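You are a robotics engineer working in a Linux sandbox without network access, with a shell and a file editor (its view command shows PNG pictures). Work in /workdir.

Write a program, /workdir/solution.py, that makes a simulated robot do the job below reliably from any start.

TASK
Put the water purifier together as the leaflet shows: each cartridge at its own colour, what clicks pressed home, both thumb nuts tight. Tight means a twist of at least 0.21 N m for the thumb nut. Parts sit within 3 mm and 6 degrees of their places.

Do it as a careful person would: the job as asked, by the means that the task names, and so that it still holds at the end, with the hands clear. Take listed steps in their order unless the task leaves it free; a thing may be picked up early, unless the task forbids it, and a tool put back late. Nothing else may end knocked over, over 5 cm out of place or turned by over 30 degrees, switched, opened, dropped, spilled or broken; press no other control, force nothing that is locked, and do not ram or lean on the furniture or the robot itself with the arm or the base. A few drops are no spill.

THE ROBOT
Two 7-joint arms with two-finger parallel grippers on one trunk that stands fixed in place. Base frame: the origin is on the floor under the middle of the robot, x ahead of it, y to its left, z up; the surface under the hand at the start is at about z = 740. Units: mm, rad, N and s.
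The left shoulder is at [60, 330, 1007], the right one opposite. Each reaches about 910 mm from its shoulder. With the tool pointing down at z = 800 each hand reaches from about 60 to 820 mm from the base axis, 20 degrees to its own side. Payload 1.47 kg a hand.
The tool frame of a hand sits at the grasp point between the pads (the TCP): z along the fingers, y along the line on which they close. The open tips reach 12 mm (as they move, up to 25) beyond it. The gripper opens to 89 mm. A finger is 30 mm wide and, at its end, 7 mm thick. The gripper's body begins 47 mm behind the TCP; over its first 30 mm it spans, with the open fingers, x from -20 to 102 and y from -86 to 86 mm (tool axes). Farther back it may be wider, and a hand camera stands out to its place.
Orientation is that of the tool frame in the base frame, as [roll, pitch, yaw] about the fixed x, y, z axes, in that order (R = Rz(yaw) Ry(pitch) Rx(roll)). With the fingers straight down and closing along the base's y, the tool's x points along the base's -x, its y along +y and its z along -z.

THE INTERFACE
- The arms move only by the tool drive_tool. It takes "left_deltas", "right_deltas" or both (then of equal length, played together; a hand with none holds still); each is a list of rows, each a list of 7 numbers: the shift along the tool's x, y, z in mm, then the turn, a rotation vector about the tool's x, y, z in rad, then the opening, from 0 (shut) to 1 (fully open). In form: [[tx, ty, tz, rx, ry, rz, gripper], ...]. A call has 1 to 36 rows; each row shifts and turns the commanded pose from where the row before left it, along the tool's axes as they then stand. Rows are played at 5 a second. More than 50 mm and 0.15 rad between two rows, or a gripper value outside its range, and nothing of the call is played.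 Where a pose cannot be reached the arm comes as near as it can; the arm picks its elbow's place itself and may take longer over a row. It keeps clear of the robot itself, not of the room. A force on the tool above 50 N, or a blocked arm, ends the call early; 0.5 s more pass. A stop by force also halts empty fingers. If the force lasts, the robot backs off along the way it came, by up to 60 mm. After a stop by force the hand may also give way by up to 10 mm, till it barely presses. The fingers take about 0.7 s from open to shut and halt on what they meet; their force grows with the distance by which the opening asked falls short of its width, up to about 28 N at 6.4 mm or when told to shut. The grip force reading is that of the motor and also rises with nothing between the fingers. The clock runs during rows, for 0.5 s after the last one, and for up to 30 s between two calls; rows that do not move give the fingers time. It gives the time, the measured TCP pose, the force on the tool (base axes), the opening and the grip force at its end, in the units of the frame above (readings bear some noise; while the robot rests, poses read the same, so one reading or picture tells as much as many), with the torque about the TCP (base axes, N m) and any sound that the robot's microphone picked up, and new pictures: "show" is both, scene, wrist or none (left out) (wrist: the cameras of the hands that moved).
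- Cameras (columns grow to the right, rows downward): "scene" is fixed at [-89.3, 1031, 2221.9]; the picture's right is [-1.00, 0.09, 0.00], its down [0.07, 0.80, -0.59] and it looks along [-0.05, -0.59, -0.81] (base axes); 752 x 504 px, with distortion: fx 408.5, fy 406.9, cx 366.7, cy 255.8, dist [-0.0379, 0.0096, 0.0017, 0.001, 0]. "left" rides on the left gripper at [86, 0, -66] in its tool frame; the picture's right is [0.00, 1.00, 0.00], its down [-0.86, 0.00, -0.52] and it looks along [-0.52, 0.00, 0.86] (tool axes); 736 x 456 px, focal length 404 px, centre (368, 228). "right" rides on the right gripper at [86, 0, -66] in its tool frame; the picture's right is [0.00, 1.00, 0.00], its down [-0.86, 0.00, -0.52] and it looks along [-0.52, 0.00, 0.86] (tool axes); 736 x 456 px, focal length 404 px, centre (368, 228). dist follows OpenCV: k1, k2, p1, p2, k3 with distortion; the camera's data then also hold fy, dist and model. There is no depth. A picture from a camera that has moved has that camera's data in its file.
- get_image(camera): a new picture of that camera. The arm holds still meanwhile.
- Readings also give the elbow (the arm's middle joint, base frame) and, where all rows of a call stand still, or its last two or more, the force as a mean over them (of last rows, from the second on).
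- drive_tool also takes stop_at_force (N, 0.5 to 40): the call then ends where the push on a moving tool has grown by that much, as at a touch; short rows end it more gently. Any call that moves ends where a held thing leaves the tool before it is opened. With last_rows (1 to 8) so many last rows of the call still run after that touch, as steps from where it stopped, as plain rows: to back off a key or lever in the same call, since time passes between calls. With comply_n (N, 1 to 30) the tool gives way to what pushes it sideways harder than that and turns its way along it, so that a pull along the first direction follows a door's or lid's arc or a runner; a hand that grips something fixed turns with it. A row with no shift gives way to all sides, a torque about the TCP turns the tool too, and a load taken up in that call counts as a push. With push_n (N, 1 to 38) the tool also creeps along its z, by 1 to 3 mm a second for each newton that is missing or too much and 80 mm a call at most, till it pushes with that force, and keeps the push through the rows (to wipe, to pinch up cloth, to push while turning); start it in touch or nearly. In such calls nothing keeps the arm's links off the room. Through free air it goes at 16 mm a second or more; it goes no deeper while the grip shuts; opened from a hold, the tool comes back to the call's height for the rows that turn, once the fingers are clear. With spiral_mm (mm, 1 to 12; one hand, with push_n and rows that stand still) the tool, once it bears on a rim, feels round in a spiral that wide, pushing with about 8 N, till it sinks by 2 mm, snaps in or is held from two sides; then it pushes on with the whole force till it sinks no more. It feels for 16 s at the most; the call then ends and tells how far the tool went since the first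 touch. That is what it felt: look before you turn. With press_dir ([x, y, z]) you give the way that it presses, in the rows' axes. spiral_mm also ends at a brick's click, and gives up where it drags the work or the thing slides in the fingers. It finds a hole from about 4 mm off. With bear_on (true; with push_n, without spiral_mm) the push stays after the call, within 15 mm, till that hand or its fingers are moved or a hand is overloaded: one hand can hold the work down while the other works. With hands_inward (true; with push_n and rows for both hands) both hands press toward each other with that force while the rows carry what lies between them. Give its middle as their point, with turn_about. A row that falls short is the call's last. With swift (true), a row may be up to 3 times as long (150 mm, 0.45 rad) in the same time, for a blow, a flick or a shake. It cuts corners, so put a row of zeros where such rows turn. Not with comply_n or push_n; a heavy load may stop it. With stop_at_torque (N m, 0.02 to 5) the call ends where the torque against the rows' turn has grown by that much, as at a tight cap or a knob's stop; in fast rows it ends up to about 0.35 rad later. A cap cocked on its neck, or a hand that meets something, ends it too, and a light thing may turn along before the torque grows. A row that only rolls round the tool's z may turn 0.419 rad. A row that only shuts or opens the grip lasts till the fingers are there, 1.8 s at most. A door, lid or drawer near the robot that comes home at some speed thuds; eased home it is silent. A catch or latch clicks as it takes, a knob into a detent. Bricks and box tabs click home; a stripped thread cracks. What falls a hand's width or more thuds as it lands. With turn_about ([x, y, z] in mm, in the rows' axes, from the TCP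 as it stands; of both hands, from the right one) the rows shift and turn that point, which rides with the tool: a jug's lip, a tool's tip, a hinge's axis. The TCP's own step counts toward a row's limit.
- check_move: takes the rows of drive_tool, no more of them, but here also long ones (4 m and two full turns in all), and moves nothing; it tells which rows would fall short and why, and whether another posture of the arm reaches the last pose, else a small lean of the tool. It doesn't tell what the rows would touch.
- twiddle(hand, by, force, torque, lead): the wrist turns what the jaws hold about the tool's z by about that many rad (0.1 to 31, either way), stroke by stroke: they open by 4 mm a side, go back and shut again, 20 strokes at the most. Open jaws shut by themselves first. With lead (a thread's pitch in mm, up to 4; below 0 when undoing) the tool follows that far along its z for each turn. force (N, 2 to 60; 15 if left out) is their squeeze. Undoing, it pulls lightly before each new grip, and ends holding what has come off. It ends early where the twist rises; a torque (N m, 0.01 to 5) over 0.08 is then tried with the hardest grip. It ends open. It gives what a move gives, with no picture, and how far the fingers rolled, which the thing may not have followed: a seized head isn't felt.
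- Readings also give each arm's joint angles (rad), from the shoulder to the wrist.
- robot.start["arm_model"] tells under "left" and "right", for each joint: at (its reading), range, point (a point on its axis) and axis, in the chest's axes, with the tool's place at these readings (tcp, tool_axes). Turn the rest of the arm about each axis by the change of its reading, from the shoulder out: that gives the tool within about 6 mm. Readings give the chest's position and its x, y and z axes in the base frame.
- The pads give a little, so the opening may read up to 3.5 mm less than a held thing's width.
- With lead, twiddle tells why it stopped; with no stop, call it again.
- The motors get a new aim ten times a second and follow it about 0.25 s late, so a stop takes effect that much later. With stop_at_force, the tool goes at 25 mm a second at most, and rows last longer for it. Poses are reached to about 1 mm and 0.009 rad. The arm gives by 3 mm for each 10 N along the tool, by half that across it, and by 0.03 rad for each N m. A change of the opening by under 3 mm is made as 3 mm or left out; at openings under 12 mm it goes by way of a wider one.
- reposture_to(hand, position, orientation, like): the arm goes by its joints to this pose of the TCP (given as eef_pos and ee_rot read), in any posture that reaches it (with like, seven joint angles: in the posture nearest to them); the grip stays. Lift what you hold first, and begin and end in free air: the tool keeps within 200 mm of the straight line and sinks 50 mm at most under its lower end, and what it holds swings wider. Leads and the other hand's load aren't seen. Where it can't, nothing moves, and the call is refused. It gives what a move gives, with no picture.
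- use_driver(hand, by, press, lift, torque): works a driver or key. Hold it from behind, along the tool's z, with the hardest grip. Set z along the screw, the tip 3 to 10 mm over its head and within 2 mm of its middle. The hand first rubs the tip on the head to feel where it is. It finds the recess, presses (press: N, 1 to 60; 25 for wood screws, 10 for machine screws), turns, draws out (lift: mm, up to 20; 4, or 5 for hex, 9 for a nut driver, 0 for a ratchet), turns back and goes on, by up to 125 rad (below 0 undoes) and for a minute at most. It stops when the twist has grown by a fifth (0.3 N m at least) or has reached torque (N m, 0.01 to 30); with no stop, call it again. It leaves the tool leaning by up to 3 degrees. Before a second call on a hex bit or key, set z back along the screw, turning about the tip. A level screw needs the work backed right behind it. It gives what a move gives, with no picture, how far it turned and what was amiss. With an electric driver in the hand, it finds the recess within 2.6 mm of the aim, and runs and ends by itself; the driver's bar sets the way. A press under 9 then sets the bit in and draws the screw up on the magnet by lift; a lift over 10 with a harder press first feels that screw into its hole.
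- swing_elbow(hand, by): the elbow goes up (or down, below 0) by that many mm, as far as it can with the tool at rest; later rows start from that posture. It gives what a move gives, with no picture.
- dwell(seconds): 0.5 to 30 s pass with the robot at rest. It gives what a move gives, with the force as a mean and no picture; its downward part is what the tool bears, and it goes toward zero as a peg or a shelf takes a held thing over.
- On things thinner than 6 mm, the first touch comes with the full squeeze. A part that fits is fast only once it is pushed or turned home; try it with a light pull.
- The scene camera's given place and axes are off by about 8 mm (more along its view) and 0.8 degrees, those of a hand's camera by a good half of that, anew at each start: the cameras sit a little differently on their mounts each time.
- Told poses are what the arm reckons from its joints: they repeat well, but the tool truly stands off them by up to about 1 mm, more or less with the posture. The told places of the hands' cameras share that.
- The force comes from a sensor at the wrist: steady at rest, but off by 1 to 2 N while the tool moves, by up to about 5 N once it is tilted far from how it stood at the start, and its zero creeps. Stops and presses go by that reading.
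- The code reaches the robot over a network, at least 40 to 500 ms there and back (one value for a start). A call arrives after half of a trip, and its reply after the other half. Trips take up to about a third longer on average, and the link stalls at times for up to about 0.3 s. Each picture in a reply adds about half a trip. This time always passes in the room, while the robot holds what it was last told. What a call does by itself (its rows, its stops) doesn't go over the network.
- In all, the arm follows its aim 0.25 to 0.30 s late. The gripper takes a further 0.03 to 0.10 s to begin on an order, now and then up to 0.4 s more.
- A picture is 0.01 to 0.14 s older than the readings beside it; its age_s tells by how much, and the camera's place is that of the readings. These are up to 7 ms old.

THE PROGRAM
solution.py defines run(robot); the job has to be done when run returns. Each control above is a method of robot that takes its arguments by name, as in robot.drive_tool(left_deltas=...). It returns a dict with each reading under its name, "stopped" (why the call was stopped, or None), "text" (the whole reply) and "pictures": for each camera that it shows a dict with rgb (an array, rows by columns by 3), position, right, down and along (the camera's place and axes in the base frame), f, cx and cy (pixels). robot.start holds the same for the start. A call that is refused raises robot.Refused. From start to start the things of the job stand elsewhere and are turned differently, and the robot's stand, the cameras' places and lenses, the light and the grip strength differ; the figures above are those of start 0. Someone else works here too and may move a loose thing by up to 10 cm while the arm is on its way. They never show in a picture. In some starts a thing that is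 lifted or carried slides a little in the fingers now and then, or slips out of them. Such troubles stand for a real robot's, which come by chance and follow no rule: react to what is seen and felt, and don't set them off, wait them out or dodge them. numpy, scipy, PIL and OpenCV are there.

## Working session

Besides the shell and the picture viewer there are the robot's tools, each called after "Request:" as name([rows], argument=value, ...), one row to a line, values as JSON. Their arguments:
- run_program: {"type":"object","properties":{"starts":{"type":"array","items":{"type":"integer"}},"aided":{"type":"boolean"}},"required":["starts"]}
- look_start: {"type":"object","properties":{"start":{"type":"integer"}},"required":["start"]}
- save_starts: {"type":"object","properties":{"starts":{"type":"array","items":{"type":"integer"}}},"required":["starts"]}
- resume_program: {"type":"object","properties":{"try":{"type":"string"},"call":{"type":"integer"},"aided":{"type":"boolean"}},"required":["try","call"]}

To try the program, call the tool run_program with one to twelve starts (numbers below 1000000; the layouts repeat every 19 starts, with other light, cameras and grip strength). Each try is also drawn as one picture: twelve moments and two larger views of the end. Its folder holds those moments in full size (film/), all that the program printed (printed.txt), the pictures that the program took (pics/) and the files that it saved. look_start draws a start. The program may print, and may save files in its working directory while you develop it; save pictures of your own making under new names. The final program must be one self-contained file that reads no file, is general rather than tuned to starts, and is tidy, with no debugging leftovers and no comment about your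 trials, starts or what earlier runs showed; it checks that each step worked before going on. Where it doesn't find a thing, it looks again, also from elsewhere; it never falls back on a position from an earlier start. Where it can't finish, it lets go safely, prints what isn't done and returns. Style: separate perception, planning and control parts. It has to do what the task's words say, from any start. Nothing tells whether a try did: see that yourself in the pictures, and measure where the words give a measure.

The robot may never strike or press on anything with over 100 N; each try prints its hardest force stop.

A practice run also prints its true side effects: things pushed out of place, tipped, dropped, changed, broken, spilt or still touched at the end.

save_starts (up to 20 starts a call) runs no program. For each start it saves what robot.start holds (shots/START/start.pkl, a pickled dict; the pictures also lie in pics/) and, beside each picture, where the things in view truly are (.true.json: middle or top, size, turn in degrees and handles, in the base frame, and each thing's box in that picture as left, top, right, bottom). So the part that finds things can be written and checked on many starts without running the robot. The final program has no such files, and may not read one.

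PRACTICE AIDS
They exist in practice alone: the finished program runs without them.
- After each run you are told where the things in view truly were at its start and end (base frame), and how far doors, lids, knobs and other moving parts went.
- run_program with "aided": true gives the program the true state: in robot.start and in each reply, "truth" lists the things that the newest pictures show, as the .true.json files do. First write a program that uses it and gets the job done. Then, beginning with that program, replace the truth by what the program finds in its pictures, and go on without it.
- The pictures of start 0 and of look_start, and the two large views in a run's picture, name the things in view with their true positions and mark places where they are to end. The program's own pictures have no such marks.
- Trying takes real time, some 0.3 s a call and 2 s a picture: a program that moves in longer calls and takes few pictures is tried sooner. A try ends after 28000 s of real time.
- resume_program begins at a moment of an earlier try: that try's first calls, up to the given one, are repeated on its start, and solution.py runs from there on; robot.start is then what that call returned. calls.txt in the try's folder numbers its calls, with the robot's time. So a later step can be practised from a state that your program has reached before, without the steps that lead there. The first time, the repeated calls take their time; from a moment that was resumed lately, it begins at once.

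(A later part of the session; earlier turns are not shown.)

```bash
cd /workdir; cat src/e_plan.py
```

```text
# ======================================================================================
# Planning
# ======================================================================================

FULL_OPENING = 89.0
LOOK_BACK, TWIST_BACK, LIFT, HOVER = 50.0, 30.0, 25.0, 14.0
MOST_LEAN = rad(62)
CAMERA_PLACE, CAMERA_SLANT = np.array([86.0, 0.0, -66.0]), rad(31.2)


class Arm:
    """The kinematics of one arm, for stacks of postures."""

    def __init__(self, start, side):
        model = start["arm_model"][side]
        chest = frame(start["chest position"], Rotation.from_matrix(np.transpose(start["chest axes"])).as_matrix())
        self.zero, (self.low, self.high) = np.array(model["at"]), np.transpose(model["range"])
        self.pivots = place(chest, np.array(model["point"]))
        self.axes = unit(np.array(model["axis"]) @ chest[:3, :3].T)
        self.tool = chest @ frame(model["tcp"], Rotation.from_matrix(np.transpose(model["tool_axes"])).as_matrix())
        self.shoulder = self.pivots[0]
        self.span = norm(self.pivots[3] - self.shoulder) + norm(self.pivots[5] - self.pivots[3])

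    def chain(self, joints):
        """The tool's poses, and the joints' pivots and axes."""
        rotation, shift = np.tile(np.eye(3), (len(joints), 1, 1)), np.zeros((len(joints), 3))
        pivots, axes = np.empty((2, len(joints), 7, 3))
        for k, (pivot, axis) in enumerate(zip(self.pivots, self.axes)):
            pivots[:, k], axes[:, k] = rotation @ pivot + shift, rotation @ axis
            cross, angle = np.cross(np.eye(3), axis), (joints[:, k] - self.zero[k])[:, None, None]
            rotation = rotation @ (np.eye(3) + np.sin(angle) * cross + (1 - np.cos(angle)) * (cross @ cross))
            shift = pivots[:, k] - rotation @ pivot
        return frame(shift, rotation) @ self.tool, pivots, axes

    def solve(self, joints, poses, rounds=8, tidy=0.0):
        """The postures nearest to the given ones that reach poses, and whether they do."""
        for count in range(rounds):
            tools, pivots, axes = self.chain(joints)
            rest = poses[..., :3, :3] @ np.swapaxes(tools[:, :3, :3], 1, 2)
            error = np.c_[(poses[..., :3, 3] - tools[:, :3, 3]) / 300, turn_vector(rest)]
            slopes = np.concatenate([np.cross(axes, tools[:, None, :3, 3] - pivots) / 300, axes], 2)
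            jacobian = np.swapaxes(slopes, 1, 2)
            wish = -tidy * (count < rounds - 5) * (joints * np.eye(7)[2])[..., None]
            change = (wish + slopes @ np.linalg.solve(jacobian @ slopes + 5e-4 * np.eye(6),
                                                      error[..., None] - jacobian @ wish))[..., 0]
            change *= np.minimum(1, 0.4 / (abs(change).max(1, keepdims=True) + 1e-9))
            joints = np.clip(joints + change, self.low + 0.05, self.high - 0.05)
        return joints, norm(error, axis=1) * 300 < 0.6

    def posture(self, poses):
        """The elbow-up postures that reach poses, and whether they do."""
        wrist = place(poses, -250 * EZ) - self.shoulder
        bearing = np.arctan2(wrist[:, 1], wrist[:, 0])
        yaw = np.arctan2(-poses[:, 0, 1] - poses[:, 1, 0], poses[:, 1, 1] - poses[:, 0, 0])
        joints, sense = np.tile([0, 0.5, 0, 1.5, 0, 1.2, 0], (len(poses), 1)), np.sign(self.axes[0, 2])
        joints[:, 0], joints[:, 6] = sense * bearing, sense * (bearing - yaw) % (2 * np.pi) - np.pi
        return self.solve(joints, poses, 24, 0.3)

    def stretch(self, joints):
        """How far the wrist is from its greatest distance to the shoulder."""
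        return self.span - norm(self.chain(joints)[1][:, 5] - self.shoulder, axis=1)

    def strain(self, joints):
        """A cost for being near the end of the reach or of a joint's range."""
        slack = np.minimum(joints - self.low, self.high - joints).min(1)
        return ((30 - self.stretch(joints)).clip(0) / 16) ** 2 + ((0.4 - slack).clip(0) / 0.14) ** 2

    def across(self, tools, free=100):
        """A cost for working on the other arm's side."""
        return ((-np.sign(self.shoulder[1]) * tools[:, 1, 3] - free).clip(0) / 60) ** 2

    def forearm(self, joints):
        """Balls (x, y, z, radius) round the forearm and wrist."""
        pivots = self.chain(joints)[1]
        share = np.linspace(0.25, 1, 4)[:, None]
        centres = pivots[:, None, 3] * (1 - share) + pivots[:, None, 5] * share
        return np.dstack([centres, np.full(centres.shape[:2], 52.0)])


def balls(radius, centres):
    return np.c_[centres, np.full(len(centres), radius)]


def carried(poses, body):
    """Balls given in the frame of poses, in the outer frame."""
    centres = place(poses, body[:, :3])
    return np.concatenate([centres, np.broadcast_to(body[:, 3:], (*centres.shape[:-1], 1))], -1)


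HOUSING = np.vstack([balls(6, box((-14, 14), np.linspace(-47, 47, 9), [-53])),
                     *[balls(r, box([0], np.linspace(r - 53, 53 - r, 4), [z]))
                       for r, z in ((22, -69), (27, -92), (31, -116), (35, -142))],
                     balls(14, box([-41], (-22, 0, 22), (-92, -108))),
                     balls(10, box((73, 94), (-5, 5), (-73, -88))),
                     balls(13, np.linspace((36, 0, -115), (66, 0, -92), 3)),
                     balls(45, box([0], [0], (-175, -210, -245)))])


@functools.lru_cache(None)
def hand_balls(opening, width):
    """Balls round a hand at an opening, with its tips as far out as when shut to a width."""
    half, tip = opening / 2, finger_tip(width)
    elbow = np.array([0, np.interp(opening, (0, 27, 49, 89), (46, 57, 65, 79)),
                      np.interp(opening, (0, 27, 49, 89), (-46, -48, -54, -68))])
    finger = np.vstack([balls(0, box((-15.5, 15.5), (half, half + 7), [tip])),
                        balls(0, box((-8.5, 8.5), [half + 14.5], [tip - 7])),
                        balls(3.5, box((-12, -4, 4, 12), [half + 3.5], tip - 3.5 - 8 * np.arange(5))),
                        balls(7.2, box([0], [half + 7.3], tip - 14 - 8 * np.arange(5))),
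                        balls(7, box((-7, 7), [half + 9], np.linspace(tip - 47, -50, 3))),
                        balls(7, np.linspace((0, half + 12, tip - 47), elbow, 4)[1:]),
                        balls(7, np.linspace(elbow, (0, 50, -100), 4)[1:-1])])
    return np.vstack([finger, finger * (1, -1, 1, 1), HOUSING])


def clearance(body, things, most):
    """How far each of a stack of ball sets (n, k, 4) stays from shapes at given poses."""
    room = np.full(body.shape[:2], float(most))
    for shape, pose in things:
        low = body[..., 2] - body[..., 3] < place(pose, shape.corners)[:, 2].max() + most
        local, radii = place(inverse(pose), body[low][:, :3]), body[low][:, 3]
        near = (abs(local - shape.centre) < shape.half + (radii + most)[:, None]).all(1)
        low[low] = near
        room[low] = np.minimum(room[low], shape.distance(local[near]) - radii[near])
    return room.min(1)


class Room:
    """What a hand may run into, leaving out the given parts."""

    def __init__(self, scene, *but):
        self.scene = scene
        parts = [part for part in scene.parts if part.pose is not None and part not in but]
        self.loose = [(part.kind.shape, part.pose) for part in parts if part.slot is None]
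        self.firm = [(part.kind.shape, part.pose) for part in parts if part.slot is not None]
        self.firm += [(BASE.shape, scene.base.pose), *scene.stands]

    def above_ground(self, body):
        table = (body[..., 2] - body[..., 3]).min(1) - self.scene.board[2, 3] + BOARD_THICKNESS
        return np.minimum(table, clearance(body, [(BOARD_SHAPE, self.scene.board)], 40))

    def beside_furniture(self, body):
        """Furniture is taken to be as high as a basket at its edge, and to rise inward."""
        depth = self.scene.into_furniture(body[..., :3])
        top = TABLE_TOP + np.maximum(85 + 0.35 * depth, 1.4 * depth).clip(85, 275)
        return (np.maximum(-depth, body[..., 2] - top) - body[..., 3]).min(1)

    def free(self, body, most):
        return np.min([self.above_ground(body), self.beside_furniture(body),
                       clearance(body, self.firm + self.loose, most)], 0)

    def crowding(self, body):
        """A cost for coming near things. Loose ones may be brushed aside if need be."""
        cost = np.where(self.above_ground(body) < 1.5, np.inf, 0)
        for distance, least in ((lambda b: clearance(b, self.firm, 6), 0),
                                (lambda b: clearance(b, self.loose, 6), -12),
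                                (lambda b: self.beside_furniture(b) + 4, -8)):
            left = np.isfinite(cost)
            room = distance(body[left])
            cost[left] += np.where(room < least, np.inf, 0.25 * (6 - room).clip(0) + (room < 0) * (5 - room))
        return cost


# ---- Grips

def holds(kind):
    """The ways to take a part: closing axis, width, the way down, the point to pinch,
    how far the fingers may go past that point, and a cost."""
    if kind is LINK:
        return [(EX, 23.6, s * EZ, (0, y, 10), 7, abs(y) / 12) for s in (1, -1) for y in (0, -22, 22)] + [
            (EZ, 20, EX, (0, 0, 10), 8.8, 0), (EY, 85.4, EX, (0, 0, 10), 8.8, 3),
            (EX, 23.6, EY, (0, -8, 10), 10, 0), (EZ, 20, EY, (0, -8, 10), 10, 0)]
    if kind is BAR:
        return [(EX, 26.2, -EZ, (0, 0, 3), past, cost) for past, cost in ((9.5, 0), (1.2, 3))]
    if kind is NUT:
        return [(EX, 29, down, (0, 0, 9), past - less, less / 2) for less in (0, 3)
                for down, past in ((-EZ, 6), (EZ, 3.5), (EY, 11))] + [(EZ, 14.9, EY, (0, 0, 7.5), 11, 1)]
    if kind is KNOB:
        return [(EX, 31.4, down, (0, 0, 11), past - less, less / 3) for less in (0, 4)
                for down, past in ((-EZ, 7), (EZ, 8), (EY, 12))]
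    if kind is GRID:
        return [(closing, width, down, (0, 0, 10), past, cost) for closing, width in ((EY, 74.8), (EX, 52.8))
                for down, past, cost in ((-EZ, 0, 0), (-EZ, 6.5, 0.5), (EZ, 7, 0))] + [
            (EY, 74.8, EX, (0, 0, 9), 8, 0), (EZ, 20.5, EX, (0, 0, 10), 8, 1)]
    if kind is SPOUT:
        return [(EX, 9.2, -EZ, (0, 3, 83), 8, 0)] + [(EY, 23.6, s * EX, (0, 0, 28), 6, 1) for s in (1, -1)]
    return [(EX, 46.6, -EZ, (0, 0, 66), 10, 0)] + [
        (EX, 46.6, EY, (0, 0, z), past, cost + more) for z, cost in ((68, 0), (48, 0.7), (25, 2))
        for past, more in ((19.5, 0), (11, 2))]


def tool_on(hold, lean, roll):
    """The tool's pose in a part's frame for a hold, leaning about and across the closing axis."""
    closing, width, down, point, past, _ = hold
    across = np.cross(closing, down)
    rotation = turn(roll * across) @ turn(lean * closing) @ np.c_[across, closing, down]
    tip, half = finger_tip(width), width / 2 + 11
    deepest = (box((-15.5, 15.5), (-half, half), [tip]) @ rotation.T @ down).max()
    pinch = rotation @ (np.clip(-20 * np.sin(lean), -8, 8), 0, tip - 8)
    return frame(point - pinch + (pinch @ down + past - deepest) * down, rotation)


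class Grip:
    """The tool's pose in a part's frame as it closes, and once the part has settled in it.
    An exact grip holds the part surely enough to fit it."""

    def __init__(self, pose, settled, width, cost=0.0, exact=True):
        self.pose, self.settled, self.width, self.cost, self.exact = pose, settled, width, cost, exact
        self.opening = min(width + 8, FULL_OPENING)


@functools.lru_cache(None)
def grips_of(kind):
    grips = []
    rolls = rad([0, 10, -10, 17, -17, 24, -24] if kind.turns else [0])
    for hold, lean, roll, flip in itertools.product(
            holds(kind), rad([0, 10, -10, 20, -20, 32, -32, 45, -45, 58, -58]), rolls, (0, np.pi)):
        closing, width, down, point, _, cost = hold
        pose = tool_on(hold, lean, roll) @ spin(flip * EZ)
        settled = turned(pose, -roll / 2 * np.cross(closing, down), point)
        grips.append(Grip(pose, settled, width, cost + 10 * abs(roll), not roll or kind is BAR))
    room = clearance(carried(np.array([g.pose for g in grips]), HOUSING), [(kind.shape, frame())], 6)
    return [grip for grip, distance in zip(grips, room) if distance > 4]


def likenesses(kind, pose):
    """All poses in which a part fills the same space."""
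    count = kind.turns or 24
    first = 0 if kind.turns or abs(pose[2, 2]) > 0.999 else np.arctan2(-pose[2, 0], pose[2, 1])
    poses = pose @ spin((first + np.arange(count) * 2 * np.pi / count)[:, None] * EZ)
    return np.concatenate([poses, poses @ turned(frame(), np.pi * EY, kind.middle)]) if kind is BAR else poses


class Station:
    """Where a hand takes or leaves a part: the part's pose, the tool's and the arm's."""

    def __init__(self, pose, tool, joints, cost):
        self.pose, self.tool, self.joints, self.cost = pose, tool, joints, cost


class Move:
    """One carry of a part, to its slot or (with no slot) to a free spot on the table."""

    def __init__(self, part, side, grip, pick, drop, slot):
        self.part, self.side, self.grip, self.pick, self.drop, self.slot = part, side, grip, pick, drop, slot
        self.cost = grip.cost + pick.cost + drop.cost


class Planner:
    DETOUR = 4.0

    def __init__(self, scene, start):
        self.scene, self.arms = scene, {side: Arm(start, side) for side in SIDES}
        self.failures = []

    def stations(self, room, grips, poses, rise, lean_cost, picking=False, sides=SIDES, costs=0.0):
        """For each side and grip, the best station among those at the given poses of a part.
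        The hand has to be able to draw back from there, and to go up by `rise`."""
        relations = np.array([grip.pose if picking else grip.settled for grip in grips])
        tools = poses[None] @ relations[:, None]
        lean = np.arccos(-tools[..., 2, 2].clip(-1, 1))
        cost = np.where(lean < MOST_LEAN, lean_cost * ((lean / rad(45)) ** 2 + (lean / rad(52)) ** 6) + costs, np.inf)
        for sizes in {(grip.opening, grip.width) for grip in grips}:
            alike = np.array([(grip.opening, grip.width) == sizes for grip in grips])[:, None]
            worst = np.zeros(cost.shape)
            for way in (tools, backed(tools, 25), backed(tools, LOOK_BACK), shifted(tools, rise * EZ)):
                left = alike & np.isfinite(cost + worst)
                worst[left] = np.maximum(worst[left], room.crowding(carried(way[left], hand_balls(*sizes))))
            cost += worst
        found = {}
        for side in sides:
            arm = self.arms[side]
            near = norm(place(tools, -247 * EZ) - arm.shoulder, axis=-1) < arm.span + 80
            rows, columns = np.nonzero(np.isfinite(cost) & near)
            if not len(rows):
                continue
            chosen = tools[rows, columns]
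            joints, reached = arm.posture(chosen)
            strain = arm.strain(joints)
            for way in (backed(chosen, LOOK_BACK), shifted(chosen, rise * EZ)):
                others, also = arm.solve(joints, way)
                reached, strain = reached & also, np.maximum(strain, arm.strain(others))
            total = cost[rows, columns] + strain + arm.across(chosen) + room.crowding(arm.forearm(joints))
            for failed_side, failed in self.failures:
                total += 3 * (failed_side == side) * (norm(chosen[:, :3, 3] - failed[:3, 3], axis=1) < 25) * (
                    norm(chosen[:, :3, :3] - failed[:3, :3], axis=(1, 2)) < 0.6)
            for k in np.argsort(-total):
                if reached[k] and np.isfinite(total[k]):
                    found[side, grips[rows[k]]] = Station(poses[columns[k]], chosen[k], joints[k], total[k])
        return found

    def picks(self, part):
        found = self.stations(Room(self.scene, part), grips_of(part.kind),
                              likenesses(part.kind, part.pose), LIFT, 0.8, picking=True)
        return dict(sorted(found.items(), key=lambda item: item[0][1].cost + item[1].cost))

    def plan(self, part, slots):
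        """The best next move of a part toward one of the slots, or None."""
        picks, room, moves = self.picks(part), Room(self.scene, part), []
        if not picks:
            return None
        for slot in slots:
            offset = part.pose[:3, 3] - (self.scene.base.pose @ slot.home)[:3, 3]
            if norm(offset[:2]) < 4 and offset[2] < slot.lead - 4 and part.pose[2, 2] > 0.97:
                key, pick = next(iter(picks.items()))
                return Move(part, *key, pick, pick, slot)
        exact = list({grip: None for _, grip in picks if grip.exact})
        for slot in slots if exact else ():
            goal = self.scene.base.pose @ slot.home
            drops = self.stations(room, exact, likenesses(part.kind, goal), slot.lead + HOVER, 2.0)
            moves += [Move(part, *key, picks[key], drops[key], slot) for key in drops if key in picks]
        (_, grip), pick = next(iter(picks.items()))
        if not moves or min(move.cost for move in moves) > grip.cost + pick.cost + self.DETOUR:
            moves += self.detours(part, dict(list(picks.items())[:80]))
        return min(moves, key=lambda move: move.cost, default=None)

    def detours(self, part, picks):
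        """Moves to a free spot that both arms reach, with the part as nearly upright as can be."""
        kind, room, moves = part.kind, Room(self.scene, part), []
        grips, spots = list({grip: None for _, grip in picks}), self.free_spots(room, kind)
        already = norm(spots[:, :2] - part.centre[:2], axis=1).min() < 30
        for rest in sorted(rests_of(kind, -EY), key=lambda rest: -rest[2]):
            if rest[2] < part.pose[2, 2] - 0.3 or (rest[2] < 1 and moves and rest[2] < moves[0].drop.pose[2, 2] - 0.3):
                break
            yaws = turn(np.arange(0, 2 * np.pi, np.pi / 8)[:, None] * EZ) @ turn(shortest_turn(rest, EZ))
            lowest = (kind.shape.corners @ rest).min()
            poses = np.concatenate([frame(spot - (yaws @ kind.shape.centre) * (1, 1, 0) + (height - lowest) * EZ, yaws)
                                    for spot in spots for height in (0, 7)])
            costs = 2.0 * (np.arange(len(poses)) // len(yaws) % 2) + 0.7 * (poses[:, 0, 2] + (rest[2] < 1))
            costs += self.DETOUR * (2 - rest[2]) + 8 * (already and rest[2] < part.pose[2, 2] + 0.3)
            drops = self.stations(room, grips, poses, LIFT, 0.6, sides={side for side, _ in picks}, costs=costs)
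            moves += [Move(part, *key, picks[key], drops[key], None) for key in drops if key in picks]
        return moves

    def free_spots(self, room, kind, count=2):
        """Bare places on the table in easy reach of both arms."""
        scene = self.scene
        spots = box(np.arange(340, 561, 20), np.arange(-240, 241, 20), [scene.board[2, 3] - BOARD_THICKNESS])
        body = balls(0, spots + 8 * EZ)[:, None]
        size = min(kind.shape.radius, 60)
        reach = np.array([norm((spots - arm.shoulder)[:, :2], axis=1) for arm in self.arms.values()])
        merit = (clearance(body, room.firm + room.loose, 130) - 0.15 * abs(reach - 500).sum(0)
                 - scene.into_furniture(spots).clip(-110, None)
                 - 100 * (clearance(body - (0, 0, 4, 0), [(BOARD_SHAPE, scene.board)], 99) < size + 25))
        chosen = []
        for _ in range(count):
            chosen.append(spots[merit.argmax()])
            merit = merit - 50 * (norm(spots - chosen[-1], axis=1) < 70)
        return np.array(chosen)

    def route(self, side, joints, target, posture, body, room, loaded):
        """A way from a posture to a target pose: a straight leg out, swings by the joints,
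        and a straight leg in. Gives the corners between them as (pose, posture)."""
        arm = self.arms[side]

        def corners(joints, tool):
            way = EZ if loaded else -tool[:3, 2]
            inward = unit((arm.shoulder - tool[:3, 3]) * (1, 1, 0))
            shifts = np.array([along * way + up * EZ + pull * inward for along, up, pull in
                               ((0, 0, 0), (25, 0, 0), (50, 0, 0), (80, 0, 0), (120, 0, 0), (170, 0, 0),
                                (30, 50, 0), (50, 110, 0), (0, 5, 40), (30, 0, 40), (70, 0, 50),
                                (110, 0, 70), (160, 0, 90), (60, 170, 110))])
            postures, good = np.tile(joints, (len(shifts), 1)), np.ones(len(shifts), bool)
            least = min(free(postures[:1])[0] - 1.5, 6)
            for share in np.linspace(1 / 8, 1, 8):
                postures, reached = arm.solve(postures, shifted(tool, share * shifts), 6)
                good &= reached & (free(postures) > least)
            good[0] = True
            return [(norm(s), shifted(tool, s), q, distance)
                    for s, q, distance, ok in zip(shifts, postures, free(postures), good) if ok]

        def free(postures):
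            return np.minimum(room.free(carried(arm.chain(postures)[0], body), 30),
                              room.free(arm.forearm(postures), 30))

        @functools.lru_cache(None)
        def swing(first, second):
            postures = np.linspace(first, second, int(abs(np.subtract(first, second)).max() / 0.04) + 2)
            tools = arm.chain(postures)[0][:, :3, 3]
            astray = norm(tools - np.linspace(tools[0], tools[-1], len(tools)), axis=1).max() > 170
            sunk = tools[:, 2].min() < tools[[0, -1], 2].min() - 35
            return -np.inf if astray or sunk else free(postures).min()

        start = arm.chain(joints[None])[0][0]
        if abs(joints - posture).max() < 0.25 and swing(tuple(joints), tuple(posture)) > 4:
            return [(start, joints)]
        pairs = sorted(itertools.product(corners(joints, start), corners(posture, target)),
                       key=lambda pair: pair[0][0] + pair[1][0])
        for margin, humps in ((22, [0]), (22, [60, 140]), (10, [0, 60, 140]), (3, [0, 60, 140])):
            for (_, first, leave, room1), (_, last, arrive, room2) in pairs:
                for hump in humps if min(room1, room2) >= margin else ():
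                    way = [(first, leave), (last, arrive)]
                    if hump:
                        middle = (leave + arrive)[None] / 2
                        over = arm.chain(middle)[0][0]
                        over[:3, 3] = (first[:3, 3] + last[:3, 3]) / 2 + hump * EZ
                        middle, reached = arm.solve(middle, over)
                        if not reached[0]:
                            continue
                        way.insert(1, (over, middle[0]))
                    if all(swing(tuple(a[1]), tuple(b[1])) >= margin for a, b in zip(way, way[1:])):
                        return way
        return None

    def opening(self, move):
        """The widest opening, up to a point, with which the fingers come down as freely."""
        tools = np.array([move.pick.tool, backed(move.pick.tool, 25), backed(move.pick.tool, LOOK_BACK)])
        room, width = Room(self.scene, move.part), move.grip.width
        openings = [min(width + more, FULL_OPENING) for more in (8, 13, 18)]
        costs = [room.crowding(carried(tools, hand_balls(opening, width))).max() for opening in openings]
        return max(opening for opening, cost in zip(openings, costs) if cost <= costs[0] + 0.2)

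    def best_posture(self, tools, opening, sides=SIDES):
        """Of the given poses in free air, the easiest: side, pose and posture. None if none."""
        room, best = Room(self.scene), (np.inf, None)
        free = room.free(carried(tools, hand_balls(opening, opening)), 30) > 12
        for side in sides:
            arm = self.arms[side]
            joints, reached = arm.posture(tools)
            cost = np.where(reached & free, arm.strain(joints) + arm.across(tools, -50), np.inf)
            if cost.min() < best[0]:
                best = cost.min(), (side, tools[cost.argmin()], joints[cost.argmin()])
        return best[1]

    def twisting(self, post):
        """Side, pose and posture for turning a nut, with the wrist wound back all the way.
        The tool leans a little only where it could not reach otherwise."""
        for lean in rad([0, 1.5, 3, 4.5, 6, 8]):
            for side, arm in sorted(self.arms.items(), key=lambda item: norm(item[1].shoulder - post)):
                outward = unit((post - arm.shoulder) * (1, 1, 0))
                tool = frame(post, turn(lean * np.cross(outward, EZ)) @ np.c_[outward, np.cross(-EZ, outward), -EZ])
                tool = backed(tool, finger_tip(29))
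                joints, reached = arm.posture(np.array([backed(tool, TWIST_BACK), tool]))
                if reached.all() and arm.stretch(joints).min() > 5:
                    return side, tool, joints[0]
        return None


def viewpoint(target, yaw, tilt, distance):
    """The tool's pose from which its camera sees a point, looking `tilt` off straight down."""
    rotation = turn(yaw * EZ) @ turn((np.pi + CAMERA_SLANT - tilt) * EY)
    camera = rotation @ CAMERA_PLACE
    return frame(target - camera - distance * rotation @ turn(-CAMERA_SLANT * EY) @ EZ, rotation)
```

```bash
cd /workdir; sed -n 1,380p src/f_control.py
```

```text
# ======================================================================================
# Control
# ======================================================================================

class Mishap(Exception):
    """A step did not go as planned. The job can go on from a fresh look."""


class Refusal(Mishap):
    """The robot did not take a call; nothing has moved."""


class Rig:
    """The robot and its newest readings."""

    def __init__(self, robot):
        self.robot, self.reply = robot, robot.start

    def call(self, name, **arguments):
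        try:
            self.reply = getattr(self.robot, name)(**arguments)
        except self.robot.Refused as refusal:
            raise Refusal(f"the robot refused a move: {refusal}") from refusal
        stop = self.reply["stopped"] or ""
        if any(word in stop for word in ("left the tool", "limit", "blocked")):
            raise Mishap(stop)
        return bool(stop)

    def heard(self, *sounds):
        lines = [line for line in self.reply["text"].splitlines() if line.startswith("heard")]
        return any(sound in line for line in lines for sound in sounds)


class Hand:
    """One arm with its gripper and camera."""

    def __init__(self, rig, side, arm, eye):
        self.rig, self.side, self.arm, self.eye = rig, side, arm, eye
        self.asked, self.aim, self.parked = FULL_OPENING, None, False
        self.part, self.part_in_tool, self.part_width = None, None, None

    def reading(self, name):
        return np.array(self.rig.reply[f"{self.side}_{name}"], float)

    @property
    def pose(self):
        return frame(self.reading("eef_pos"), Rotation.from_euler("xyz", self.reading("ee_rot")).as_matrix())

    @property
    def commanded(self):
        """The pose from which the next row starts. It is steadier than the measured one."""
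        return self.pose if self.aim is None else self.aim

    @property
    def joints(self):
        return self.reading("joint angles")

    @property
    def width(self):
        return float(self.reading("gripper_width"))

    def play(self, steps, **options):
        """Plays steps (shift and turn in the tool's axes). Tells whether a stop ended them."""
        rows = [[*map(float, step), self.asked / FULL_OPENING] for step in steps]
        aim, self.aim, self.parked = self.commanded, None, False
        stopped = any(self.rig.call("drive_tool", **{self.side + "_deltas": rows[k:k + 36]}, **options)
                      for k in range(0, len(rows), 36))
        if not stopped and "push_n" not in options:
            self.aim = functools.reduce(np.matmul, frame(steps[:, :3], turn(steps[:, 3:])), aim)
        return stopped

    def follow(self, poses, **options):
        poses = np.concatenate([self.commanded[None], poses])
        steps = inverse(poses[:-1]) @ poses[1:]
        return self.play(np.c_[steps[:, :3, 3], turn_vector(steps[:, :3, :3])], **options)

    def glide(self, target, step=30.0, **options):
        """Goes straight to a pose. Tells whether a stop ended the move."""
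        return self.follow(between(self.commanded, target, step, 0.12), **options)

    def swing(self, target, posture):
        """Goes by the joints to a pose in free air, or else by rows along the same way."""
        self.aim, self.parked = None, False
        try:
            self.rig.call("reposture_to", hand=self.side, position=target[:3, 3].tolist(), like=posture.tolist(),
                          orientation=Rotation.from_matrix(target[:3, :3]).as_euler("xyz").tolist())
            self.aim = target
        except Refusal:
            way = [self.pose, *self.arm.chain(np.linspace(self.joints, posture, 12)[1:-1])[0], target]
            self.follow(np.concatenate([between(a, b, 30, 0.12) for a, b in zip(way, way[1:])]))
        self.expect(target)

    def expect(self, target):
        distance, angle = gap(self.pose, target)
        if distance > 6 or angle > 0.08:
            self.aim = None
            raise Mishap(f"the {self.side} hand fell short by {distance:.0f} mm")

    def open(self, width):
        if abs(width - self.asked) > 2:
            self.asked = min(width, FULL_OPENING)
            self.play(np.zeros((1, 6)))

    def shut(self):
        self.asked = 0.0
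        self.play(np.zeros((1, 6)))

    def holds(self, width):
        return -5 < self.width - width < 4

    def look(self):
        parked = self.parked
        self.play(np.zeros((1, 6)), show="wrist")
        self.parked = parked
        view = View(self.rig.reply["pictures"][self.side], self.eye, self.pose, self.width)
        print('      aim', None if self.aim is None else ((view.tool - self.aim)[:3, 3], np.degrees(turn_vector(view.tool[:3,:3] @ self.aim[:3,:3].T))), (view.tool - self.pose)[:3, 3])  # DEBUG
        if self.aim is None or gap(self.aim, view.tool)[0] > 1.5:
            self.aim = view.tool
        return view

    def ease(self):
        """Takes back as much of the command as makes the tool press down."""
        if gap(self.commanded, self.pose)[0] > 3:
            self.glide(self.pose, 8)
        for _ in range(8):
            force = self.reading("contact_force")[2]
            if force < 7:
                return
            self.glide(shifted(self.commanded, 0.4 * force * EZ))
            self.aim = None

    def body(self):
        """Balls round the hand and what it holds."""
        width = float(round(self.width))
        if self.part is None:
            return hand_balls(width, width)
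        return np.vstack([hand_balls(width, width), balls(1, place(self.part_in_tool, self.part.kind.skin))])


# Where each camera looks at first: offset from the base (ahead, outward), yaw, tilt, distance.
FIRST_LOOKS = ((630, 60), (630, 220), (480, 100), (700, 150))
BASE_LOOKS = ((-36, 0, -80, -15, 300), (-36, 30, 90, 35, 300))
TABLE_LOOKS = ((40, 290, 0, -5, 360), (-180, 250, 0, 5, 360), (-20, 330, -70, 25, 330))
PARKING = (280, 450, 1080)


class Job:
    """Puts the kit together, step by step."""

    def __init__(self, robot):
        self.rig, self.scene = Rig(robot), Scene()
        self.planner = Planner(self.scene, robot.start)
        self.hands = {side: Hand(self.rig, side, self.planner.arms[side], self.scene.eyes[side])
                      for side in SIDES}
        self.steps = []

    # ---- Getting about

    def park(self, hand):
        if not hand.parked:
            target = frame(np.multiply(PARKING, (1, sign_of(hand.side), 1)), turn(np.pi * EX))
            self.go(hand, target, hand.arm.posture(target[None])[0][0])
            hand.parked = True

    def travel(self, hand, target, posture):
        """Takes a hand through free air to a pose, with the other one out of the way."""
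        for other in self.hands.values():
            if other is not hand:
                self.park(other)
        self.go(hand, target, posture)

    def go(self, hand, target, posture):
        if self.scene.board is None:
            hand.swing(target, posture)
            return
        room = Room(self.scene, hand.part)
        way = self.planner.route(hand.side, hand.joints, target, posture, hand.body(), room, hand.part is not None)
        if way is None:
            raise Mishap(f"no free way for the {hand.side} hand")
        if gap(hand.pose, way[0][0])[0] > 8:
            hand.glide(way[0][0])
        for corner in way[1:]:
            hand.swing(*corner)
        if max(np.divide(gap(hand.pose, target), (2, 0.02))) > 1:
            hand.glide(target, 20)
        hand.expect(target)

    def look_at(self, point, yaws, tilt, distance=300):
        """A view of a point from one of the given yaws, or None if no hand gets there."""
        tools = np.array([viewpoint(point, rad(yaw), rad(tilt), distance) for yaw in yaws])
        found = self.planner.best_posture(tools, FULL_OPENING)
        if found is None:
            return None
        hand = self.hands[found[0]]
        self.travel(hand, *found[1:])
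        hand.open(FULL_OPENING)
        return hand.look()

    def looks_round(self, point):
        """Yields the growing list of views of a point from several sides."""
        views = []
        for yaws, tilt in (((180, 150, 210), 0), ((90, 110, 130), 25), ((270, 250, 230), 25), ((180, 160, 200), -20)):
            view = self.look_at(point, yaws, tilt)
            if view is not None:
                views.append(view)
                yield views

    # ---- Finding things

    def survey_view(self, hand, point, yaw, tilt, distance):
        tool = viewpoint(point, np.pi + sign_of(hand.side) * rad(yaw), rad(tilt), distance)
        postures, reached = hand.arm.posture(tool[None])
        if not reached[0]:
            return []
        self.travel(hand, tool, postures[0])
        hand.open(FULL_OPENING)
        return [hand.look()]

    def survey_side(self, hand, looks):
        views = []
        for ahead, outward, *direction in looks:
            offset = (ahead, sign_of(hand.side) * outward, 0)
            views += self.survey_view(hand, self.scene.base.pose[:3, 3] + offset, *direction)
        return views

    def survey(self):
        """Finds the base, calibrates the cameras on it, and finds the parts and the furniture."""
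        scene, views = self.scene, []
        for (x, y), hand in itertools.product(FIRST_LOOKS, self.hands.values()):
            views = self.survey_view(hand, np.array([x, sign_of(hand.side) * y, TABLE_TOP + BOARD_THICKNESS]), 0, 0, 390)
            if views and scene.find_base(views[0]):
                break
        else:
            raise Mishap("the base is not to be seen")
        other, = set(self.hands.values()) - {hand}
        views += self.survey_side(hand, BASE_LOOKS + TABLE_LOOKS)
        views += self.survey_side(other, ((-15, 60, 0, 0, 390), *BASE_LOOKS, *TABLE_LOOKS))
        if not scene.calibrate(views):
            raise Mishap("the views of the base do not agree")
        scene.find_board(views)
        scene.map_furniture(views)
        scene.find_missing(views)
        scene.note_stands()
        self.steps = leaflet(scene.socket_paints)

    def search(self, part):
        """Looks for a part near where it was last seen, then all over the table."""
        scene = self.scene
        if part.last_seen is not None:
            near = np.array([*part.last_seen[:2], TABLE_TOP + 20])
            for views in self.looks_round(near):
                if len(views) > 1:
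                    scene.audit(views, part)
                    if scene.find(part, views, near, 220):
                        return
        for hand in self.hands.values():
            views = self.survey_side(hand, TABLE_LOOKS + BASE_LOOKS)
            scene.audit(views, part)
            if scene.find(part, views):
                return
        for x, y in itertools.product((380, 560, 780), (150, -150, 420, -420)):
            views = list(itertools.islice(self.looks_round(np.array([x, y, TABLE_TOP])), 2))
            if views and scene.find(part, views[-1]):
                return
        raise Mishap(f"the {part.kind.name} is not to be seen")

    def search_base(self):
        for views in self.looks_round(place(self.scene.base.pose, BASE.middle)):
            if len(views) > 1 and self.scene.refind_base(views):
                self.scene.base_doubtful = False
                return
        raise Mishap("the base is not to be seen")

    # ---- Handling

    def grasp(self, move):
        """Closes a hand on a part. Tells whether it did; it doesn't if the part has been moved."""
        scene, hand, part = self.scene, self.hands[move.side], move.part
        self.planner.failures.append((move.side, move.pick.tool))
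        start = backed(move.pick.tool, LOOK_BACK)
        opening = self.planner.opening(move)
        if opening < hand.asked:
            hand.open(opening)
        self.travel(hand, start, hand.arm.solve(move.pick.joints[None], start)[0][0])
        hand.open(opening)
        view, tool_in_part = hand.look(), inverse(part.pose) @ move.pick.tool
        scene.audit([view], part)
        if not scene.confirm(part, view):
            self.planner.failures.pop()
            return False
        tool = part.pose @ tool_in_part
        if gap(backed(tool, LOOK_BACK), hand.pose)[0] > 2:
            hand.glide(backed(tool, LOOK_BACK - 5))
        if hand.glide(tool, 4, stop_at_force=6) and gap(hand.pose, tool)[0] > 3:
            raise Mishap(f"a finger met something on its way to the {part.kind.name}")
        hand.shut()
        if not hand.holds(move.grip.width):
            raise Mishap(f"the fingers did not close on the {part.kind.name}")
        centred = inverse(hand.pose) @ part.pose @ tool_in_part
        hand.part, hand.part_width = part, move.grip.width
        hand.part_in_tool = frame(centred[:3, 3] * (1, 0, 1)) @ inverse(move.grip.settled)
        self.planner.failures.pop()
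        return True

    def look_in_hand(self, hand):
        """Finds how the part sits in the hand now, and gives the view."""
        view = hand.look()
        hand.part.pose = view.tool @ hand.part_in_tool
        if not hand.holds(hand.part_width) or not self.scene.track_held(hand.part, view):
            raise Mishap(f"the {hand.part.kind.name} is not in the hand as it should be")
        hand.part_in_tool = inverse(view.tool) @ hand.part.pose
        return view

    def carry(self, hand, pose, rise, posture):
        """Brings the part in a hand to `rise` mm over a pose."""
        target = shifted(pose @ inverse(hand.part_in_tool), rise * EZ)
        postures, reached = hand.arm.solve(posture[None], target, 12)
        if not reached[0]:
            raise Mishap(f"the {hand.part.kind.name} can't be brought there as it is held")
        self.travel(hand, target, postures[0])

    def release(self, hand):
        """Lets go and draws back. Gives a view of the part."""
        part = hand.part
        part.pose = hand.pose @ hand.part_in_tool
        hand.ease()
        hand.open(hand.width + 10)
        hand.part = None
        hand.glide(backed(hand.commanded, LOOK_BACK), 15)
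        return hand.look()

    def set_down(self, hand, drop):
        part = hand.part
        self.carry(hand, drop.pose, LIFT, drop.joints)
        self.scene.audit([self.look_in_hand(hand)], part)
        tool = drop.pose @ inverse(hand.part_in_tool)
        hand.glide(shifted(tool, 10 * EZ), 10)
        resting = self.scene.sinking(part.kind, drop.pose) > -2
        hand.glide(shifted(tool, -3 * resting * EZ), 2, stop_at_force=4)
        self.scene.confirm(part, self.release(hand))

    def aim(self, hand, slot):
        """Brings the held part just over its slot by sight. Gives the tool's pose at home."""
        for _ in range(3):
            view = self.look_in_hand(hand)
            if not self.scene.track_base(view):
                self.scene.base_doubtful = True
                raise Mishap("the base is not where it was")
            home = self.scene.home_for(hand.part, slot) @ inverse(hand.part_in_tool)
            height = hand.pose[2, 3] - home[2, 3]
            amiss = moved(hand.part.kind, hand.part.pose, shifted(home, height * EZ) @ hand.part_in_tool)
            if amiss > 2:
                hand.glide(shifted(home, (slot.lead + 10) * EZ), 10)
            else:
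                break
        hand.glide(shifted(home, (slot.lead + 4) * EZ), 5)
        return home

    def press(self, hand, home, force):
        """Pushes straight down. Tells whether something clicked."""
        depth = hand.pose[2, 3] - home[2, 3] + 1.3 * force + 6
        hand.glide(shifted(hand.commanded, -depth * EZ), max(2, depth / 35), stop_at_force=force, comply_n=3)
        clicked = self.rig.heard("snap", "click")
        hand.ease()
        return clicked

    def insert(self, hand, slot):
        """Puts the held part into its slot. Tells whether it clicked home."""
        kind = slot.kind
        for attempt in range(4):
            home = self.aim(hand, slot)
            hand.glide(shifted(home, -3 * EZ), 2, stop_at_force=5, comply_n=3)
            clicked = self.rig.heard("snap", "click")
            on_rim = hand.pose[2, 3] - home[2, 3] > slot.lead - 4
            if on_rim and (attempt or not slot.guides):
                hand.play(np.zeros((3, 6)), push_n=10, spiral_mm=3 + attempt,
                          press_dir=(-hand.pose[2, :3]).tolist())
                clicked |= self.rig.heard("snap", "click")
```

```bash
cd /workdir; sed -n '381,$p' src/f_control.py; cat devtail.py mk.sh build.sh lg.sh f.sh ed.py
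```

```text
                hand.ease()
                on_rim = hand.pose[2, 3] - home[2, 3] > slot.lead - 4
            if slot.guides or not on_rim:
                clicked |= self.press(hand, home, slot.force)
                if slot.clicks and not clicked:
                    clicked = self.press(hand, home, 34)
                if clicked or hand.pose[2, 3] - home[2, 3] < slot.thread + 3:
                    return clicked
            if hand.glide(shifted(home, (slot.lead + HOVER) * EZ), 4, stop_at_force=10):
                return self.press(hand, home, slot.force)
        raise Mishap(f"the {kind.name} would not go in")

    def check(self, part, slot, view, clicked):
        """Books a part as fitted if the view shows it at home."""
        scene = self.scene
        scene.track_base(view)
        home = scene.home_for(part, slot)
        part.pose = shifted(home, slot.thread * EZ)
        jolts = [np.array([0, 0, z, 0, 0, 0]) for z in (5, 10, 16)]
        guess = scene.track(part, view, (1, 1, 3, 0.03, 0.03, 0.02), jolts)
        if not scene.convincing(part.kind, guess, 0.4):
            part.lose()
            return
        part.take(guess)
        amiss = guess.strayed()
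        near = norm(amiss[:3]) < (4 if clicked or slot.thread else 2.5) and norm(amiss[3:5]) < 0.08
        if near and (clicked or not slot.clicks or slot.pressed):
            slot.part, part.slot = part, slot

    def shift(self, move):
        """Carries out one move of a part."""
        hand, part, slot = self.hands[move.side], move.part, move.slot
        if not self.grasp(move):
            return
        if move.drop is move.pick:
            home = self.scene.home_for(part, slot) @ inverse(hand.part_in_tool)
            hand.glide(shifted(home, (hand.pose[2, 3] - home[2, 3]) * EZ), 2)
            clicked, slot.pressed = self.press(hand, home, 34 if slot.clicks else slot.force), True
            self.check(part, slot, self.release(hand), clicked)
            return
        if hand.glide(shifted(hand.commanded, LIFT * EZ), 5, stop_at_force=7):
            raise Mishap(f"the {part.kind.name} does not come up")
        self.look_in_hand(hand)
        if slot is None:
            self.set_down(hand, move.drop)
        else:
            self.carry(hand, move.drop.pose, slot.lead + HOVER, move.drop.joints)
            clicked = self.insert(hand, slot)
            self.check(part, slot, self.release(hand), clicked)

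    # ---- The nuts

    def tighten(self, slot):
        scene, part = self.scene, slot.part
        found = self.planner.twisting(place(part.pose, 3 * EZ))
        if found is None:
            raise Mishap("no hand reaches the thumb nut")
        side, tool, posture = found
        hand = self.hands[side]
        hand.open(NUT_OPENING)
        self.travel(hand, backed(tool, TWIST_BACK), posture)
        view, offset = hand.look(), tool[:3, 3] - part.pose[:3, 3]
        scene.track_base(view)
        guess = scene.track(part, view, (0.5, 0.5, 5, 0.02, 0.02, 0.02))
        if not scene.convincing(NUT, guess, 0.4):
            part.lose()
            return
        home = scene.home_for(part, slot)
        left = np.clip(guess.pose[2, 3] - home[2, 3], 0, slot.thread + 2)
        tool = frame(home[:3, 3] + offset + left * EZ, tool[:3, :3])
        hand.glide(backed(tool, 18))
        if hand.glide(tool, 4, stop_at_force=6):
            raise Mishap("a finger met something on its way to the thumb nut")
        sense = np.sign(hand.arm.axes[6] @ hand.arm.tool[:3, 2])
        for _ in range(16):
            hand.open(NUT_OPENING)
            self.roll(hand, -WRIST_RANGE - sense * hand.joints[6])
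            hand.shut()
            if not hand.holds(29):
                raise Mishap("the fingers did not close on the thumb nut")
            stroke = WRIST_RANGE - sense * hand.joints[6]
            sink = min(stroke * PITCH / (2 * np.pi), max(0, hand.pose[2, 3] - home[2, 3] - offset[2]))
            if self.roll(hand, stroke, sink, stop_at_torque=0.13) and self.snug(hand, sense):
                break
        else:
            raise Mishap("the thumb nut does not come tight")
        hand.open(NUT_OPENING)
        hand.glide(backed(hand.pose, TWIST_BACK), 15)
        part.pose = home
        guess = scene.track(part, hand.look(), (0.5, 0.5, 5, 0.02, 0.02, 0.02))
        slot.tight = guess.pose[2, 3] - home[2, 3] < 2.5

    @staticmethod
    def roll(hand, angle, sink=0.0, **options):
        count = int(np.ceil(abs(angle) / 0.4))
        return count > 0 and hand.play(np.tile([0, 0, sink, 0, 0, angle], (count, 1)) / count, **options)

    def snug(self, hand, sense):
        """Turns on in small steps. Tells whether the twist has reached what is wanted."""
        while sense * hand.joints[6] < WRIST_RANGE + 0.15:
            twist = hand.reading("wrist_torque") @ -hand.pose[:3, 2]
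            if twist >= TIGHT:
                return True
            self.roll(hand, np.clip(TIGHT - twist, 0.05, 0.2))
        return False

    # ---- The whole job

    def recover(self):
        """Frees the hands after a mishap; a part that is still held is set down."""
        for hand in self.hands.values():
            part = hand.part
            if part is not None and hand.holds(hand.part_width):
                self.put_aside(hand)
            elif part is not None:
                part.pose = hand.pose @ hand.part_in_tool
                part.lose()
                hand.part = None
            if not hand.parked:
                hand.ease()
                hand.open(max(hand.width + 10, hand.asked) if hand.asked < 1 else hand.asked)
                if self.scene.board is not None and Room(self.scene).free(carried(hand.pose[None], hand.body()), 30)[0] < 20:
                    hand.glide(backed(hand.pose, LOOK_BACK), 15)

    def put_aside(self, hand):
        part, tool = hand.part, inverse(hand.part_in_tool)
        part.pose = hand.pose @ hand.part_in_tool
        try:
            if not hand.glide(shifted(hand.pose, LIFT * EZ), 5, stop_at_force=12):
                key = hand.side, Grip(tool, tool, hand.part_width)
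                moves = self.planner.detours(part, {key: Station(part.pose, hand.pose, hand.joints, 0)})
                if moves:
                    drop = min(moves, key=lambda move: move.cost).drop
                    self.carry(hand, drop.pose, LIFT, drop.joints)
        except Mishap:
            pass
        if hand.holds(hand.part_width):
            lowest = hand.pose[2, 3] - TABLE_TOP - 10
            hand.glide(shifted(hand.pose, -lowest * EZ), 3, stop_at_force=5)
        self.release(hand)
        part.lose()

    def open_slots(self):
        """The slots of the first step that is not done."""
        for step in self.steps:
            slots = [slot for slot in step if slot.part is None or (slot.thread and not slot.tight)]
            if slots:
                return slots
        return []

    def advance(self, slots):
        """Does the next thing that a step needs."""
        scene = self.scene
        if scene.base_doubtful:
            self.search_base()
        loose = [slot for slot in slots if slot.part is not None]
        if loose:
            self.tighten(loose[0])
            return
        parts = [part for part in scene.parts if part.slot is None and any(s.kind is part.kind for s in slots)]
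        lost = [part for part in parts if part.pose is None]
        if lost:
            self.search(lost[0])
            return
        moves = [self.planner.plan(part, [s for s in slots if s.kind is part.kind]) for part in parts]
        move = min(filter(None, moves), key=lambda move: move.cost, default=None)
        if move is None:
            parts[0].lose()
            raise Mishap(f"no way to take the {parts[0].kind.name}")
        self.shift(move)

    def do(self):
        self.survey()
        mishaps = 0
        for _ in range(70):
            slots = self.open_slots()
            if not slots or mishaps > 12:
                break
            try:
                self.advance(slots)
            except Mishap as mishap:
                print("Mishap:", mishap)
                mishaps += 1
                self.recover()
        for hand in self.hands.values():
            self.park(hand)


NUT_OPENING, PITCH, TIGHT, WRIST_RANGE = 42.0, 1.25, 0.32, 2.7


def sign_of(side):
    return 1 if side == "left" else -1


def run(robot):
    Job(robot).do()


# ---- development logging (not in the final file)
import sys, pickle, time as _time, traceback
np.set_printoptions(precision=2, suppress=True, linewidth=220)
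_N=[0]
def _brief(v):
    if isinstance(v,list) and v and isinstance(v[0],list): return f'{len(v)}x{np.round(v[-1],2).tolist()}'
    if isinstance(v,list): return np.round(v,2).tolist()
    return v
class _Spy:
    def __init__(s,r): s.r=r;s.start=r.start;s.Refused=r.Refused
    def __getattr__(s,name):
        def f(**kw):
            _N[0]+=1
            try: d=getattr(s.r,name)(**kw)
            except Exception as e: print(f'  #{_N[0]}',name,'REFUSED',e);raise
            side=kw.get('hand') or ('left' if 'left_deltas' in kw else 'right')
            extra=[l for l in d['text'].split('\n') if not l.startswith(('left_','right_','chest','t:','pictures')) and 'joints allow' not in l]
            print(f'  #{_N[0]} t{d["t"]}',name[:5],{k[:6]:_brief(v) for k,v in kw.items() if k not in('orientation','hand')},'->',d[side+'_eef_pos'],'F',d[side+'_contact_force'],'Tz',d[side+'_wrist_torque'][2],'w',d[side+'_gripper_width'],'q',np.round(d[side+'_joint angles'],2).tolist() if name!='drive_tool' else '',extra,flush=True)
            if d.get('pictures'):
                d2=dict(d);d2['pictures']={c:dict(p,rgb=cv2.imencode('.png',np.ascontiguousarray(p['rgb'],np.uint8))[1]) for c,p in d['pictures'].items()}
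                pickle.dump((side,d2),open('k%03d.pkl'%_N[0],'wb'))
            return d
        return f
def _wrap(cls,name,say):
    f=getattr(cls,name)
    def g(self,*a,**k):
        t=_time.process_time();pre=a[0].pose if a and isinstance(a[0],Part) else None
        r=f(self,*a,**k);say(self,a,r,pre,_time.process_time()-t);return r
    setattr(cls,name,g)
def _lean(t): return round(np.degrees(np.arccos(-t[2,2].clip(-1,1))))
def _track(self,a,g,pre,t):
    ax=a[4] if len(a)>4 else np.eye(3);s=g.strayed()
    print(f'     track {a[0].kind.name} agree {g.agreement:.2f} due {g.due:.0f} shift {s[:3]@ax} turn {np.degrees(s[3:]@ax)} at {g.centre}')
    pickle.dump(dict(kind=a[0].kind.name,anchor=g.anchor,pose=g.pose,mount=a[1].eye.mount,white=a[1].eye.white,slack=a[2],axes=ax,base=self.base.pose,parts=[p.pose for p in self.parts],index=([self.base]+self.parts).index(a[0])),open('g%03d_%s.pkl'%(_N[0],a[0].kind.name[:4]),'wb'))
_wrap(Scene,'track',_track)
_wrap(Scene,'find',lambda s,a,r,pre,t:print(f'     find {a[0].kind.name} {r} '+(f'{a[0].centre} up {a[0].pose[2,:3]} agree {a[0].agreement:.2f}' if r else '')+f' cpu {t:.1f}'))
_wrap(Planner,'route',lambda s,a,r,pre,t:print(f'     route {None if r is None else [np.round(w[0][:3,3]).tolist() for w in r]} cpu {t:.1f}'))
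_wrap(Job,'check',lambda s,a,r,pre,t:print(f'CHECK {a[0].kind.name} clicked {a[3]} fitted {a[0].slot is not None}'))
_wrap(Job,'tighten',lambda s,a,r,pre,t:print(f'TIGHT {a[0].tight}'))
_shift=Job.shift
def _sh(self,m):
    print(f'MOVE {m.part.kind.name} {m.side} {"goal" if m.slot else "stage"} cost {m.grip.cost:.1f}+{m.pick.cost:.1f}+{m.drop.cost:.1f} lean {_lean(m.pick.tool)} {_lean(m.drop.tool)} from {m.part.centre} to {m.drop.pose[:3,3]}')
    _shift(self,m)
Job.shift=_sh
_adv=Job.advance
def _ad(self,slots):
    sc=self.scene
    pickle.dump(dict(eyes={s:(e.mount,e.white) for s,e in sc.eyes.items()},base=sc.base.pose,board=sc.board,paints=sc.socket_paints,furniture=sc.furniture.astype(np.float32),stands=[(sh is BAR_BLOCKS,p) for sh,p in sc.stands],parts=[(p.pose,p.last_seen) for p in sc.parts],slots=[(sc.parts.index(s.part) if s.part else None,s.tight) for st in self.steps for s in st],hands={s:(h.asked,h.parked) for s,h in self.hands.items()},start={k:v for k,v in _START[0].items() if k!='pictures'}),open('s%03d.pkl'%_N[0],'wb'))
    _adv(self,slots)
Job.advance=_ad
_START=[None]
def restore(job,path):
    d=pickle.load(open(path,'rb'));sc=job.scene
    for s,(m,w) in d['eyes'].items(): sc.eyes[s].mount,sc.eyes[s].white=m,w
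    sc.base.pose,sc.board,sc.socket_paints,sc.furniture=d['base'],d['board'],d['paints'],d['furniture']
    sc.stands=[(BAR_BLOCKS if b else SPOUT_HOLDER,p) for b,p in d['stands']]
    for p,(x,l) in zip(sc.parts,d['parts']): p.pose,p.last_seen=x,l
    job.steps=leaflet(sc.socket_paints)
    for s,(i,t) in zip([s for st in job.steps for s in st],d['slots']):
        if i is not None: s.part=sc.parts[i];s.part.slot=s;s.tight=t
    for s,(a,p) in d['hands'].items(): job.hands[s].asked,job.hands[s].parked=a,p
_run=run
def run(robot):
    out=sys.stdout;sys.stdout=open('log.txt','w');spy=_Spy(robot);_START[0]=robot.start
    if RESUME:
        d=pickle.load(open(RESUME,'rb'));_START[0]=d['start'];spy.start=dict(robot.start,arm_model=d['start']['arm_model']);_N[0]=int(RESUME[-7:-4])
        Job.survey=lambda self:restore(self,RESUME)
    try: _run(spy)
    except Exception: traceback.print_exc(file=sys.stdout)
    sys.stdout.close();sys.stdout=out
    L=open('log.txt').read().split('\n')
    print('\n'.join([l[:130] for l in L if l and not l.startswith((' ','MOVE','CHECK','TIGHT'))][-12:]),'cpu',round(_time.process_time()))
#!/bin/bash
# dev build: ./mk.sh [state.pkl]
cd /workdir; ./build.sh; cat sol.py devtail.py > solution.py
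if [ -n "$1" ]; then echo "RESUME='/workdir/$1'" >> solution.py; else echo "RESUME=None" >> solution.py; fi
python -m pyflakes sol.py 2>/dev/null; python -c "import solution"
#!/bin/bash
cd /workdir && cat src/*.py > sol.py
#!/bin/bash
# lg.sh RUN from to
awk -v a=$2 -v b=$3 '{ if ($1 ~ /^#/) n=substr($1,2)+0; if (n>=a && n<=b) print }' runs/$1_*/log.txt | sed -e "s/'//g" -e 's/left_d/L/;s/right_/R/' -e 's/stopped (\(left\|right\) hand): //' -e 's/; the commanded pose is now the measured one//' -e 's/the force on the tool changed by as much as was asked/FORCE/' -e 's/ q  \[\]//;s/ \[\]$//' -e 's/\.0\b//g' -e 's/, /,/g' | cut -c1-${4:-210}
sed -e "s/'//g" -e 's/left_d/L/;s/right_/R/' -e 's/stopped (\(left\|right\) hand): //' -e 's/; the commanded pose.*\(heard[^]]*\)/ \1/' -e 's/; the commanded pose.*//' -e 's/the force on the tool changed by as much as was asked/FORCE/' -e 's/ q  \[\]//;s/ \[\]$//' -e 's/\.0\b//g' -e 's/, /,/g' -e 's/ (\(left\|right\) hand)//' | sed -e "s/array//g" -e "s/  */ /g" | cut -c1-${1:-200}
def sub(f,a,b):
    f='/workdir/src/'+{'a':'a_geometry','b':'b_kit','c':'c_sight','d':'d_scene','e':'e_plan','f':'f_control'}[f]+'.py'
    s=open(f).read();assert s.count(a)==1,(f,a,s.count(a));open(f,'w').write(s.replace(a,b))
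```

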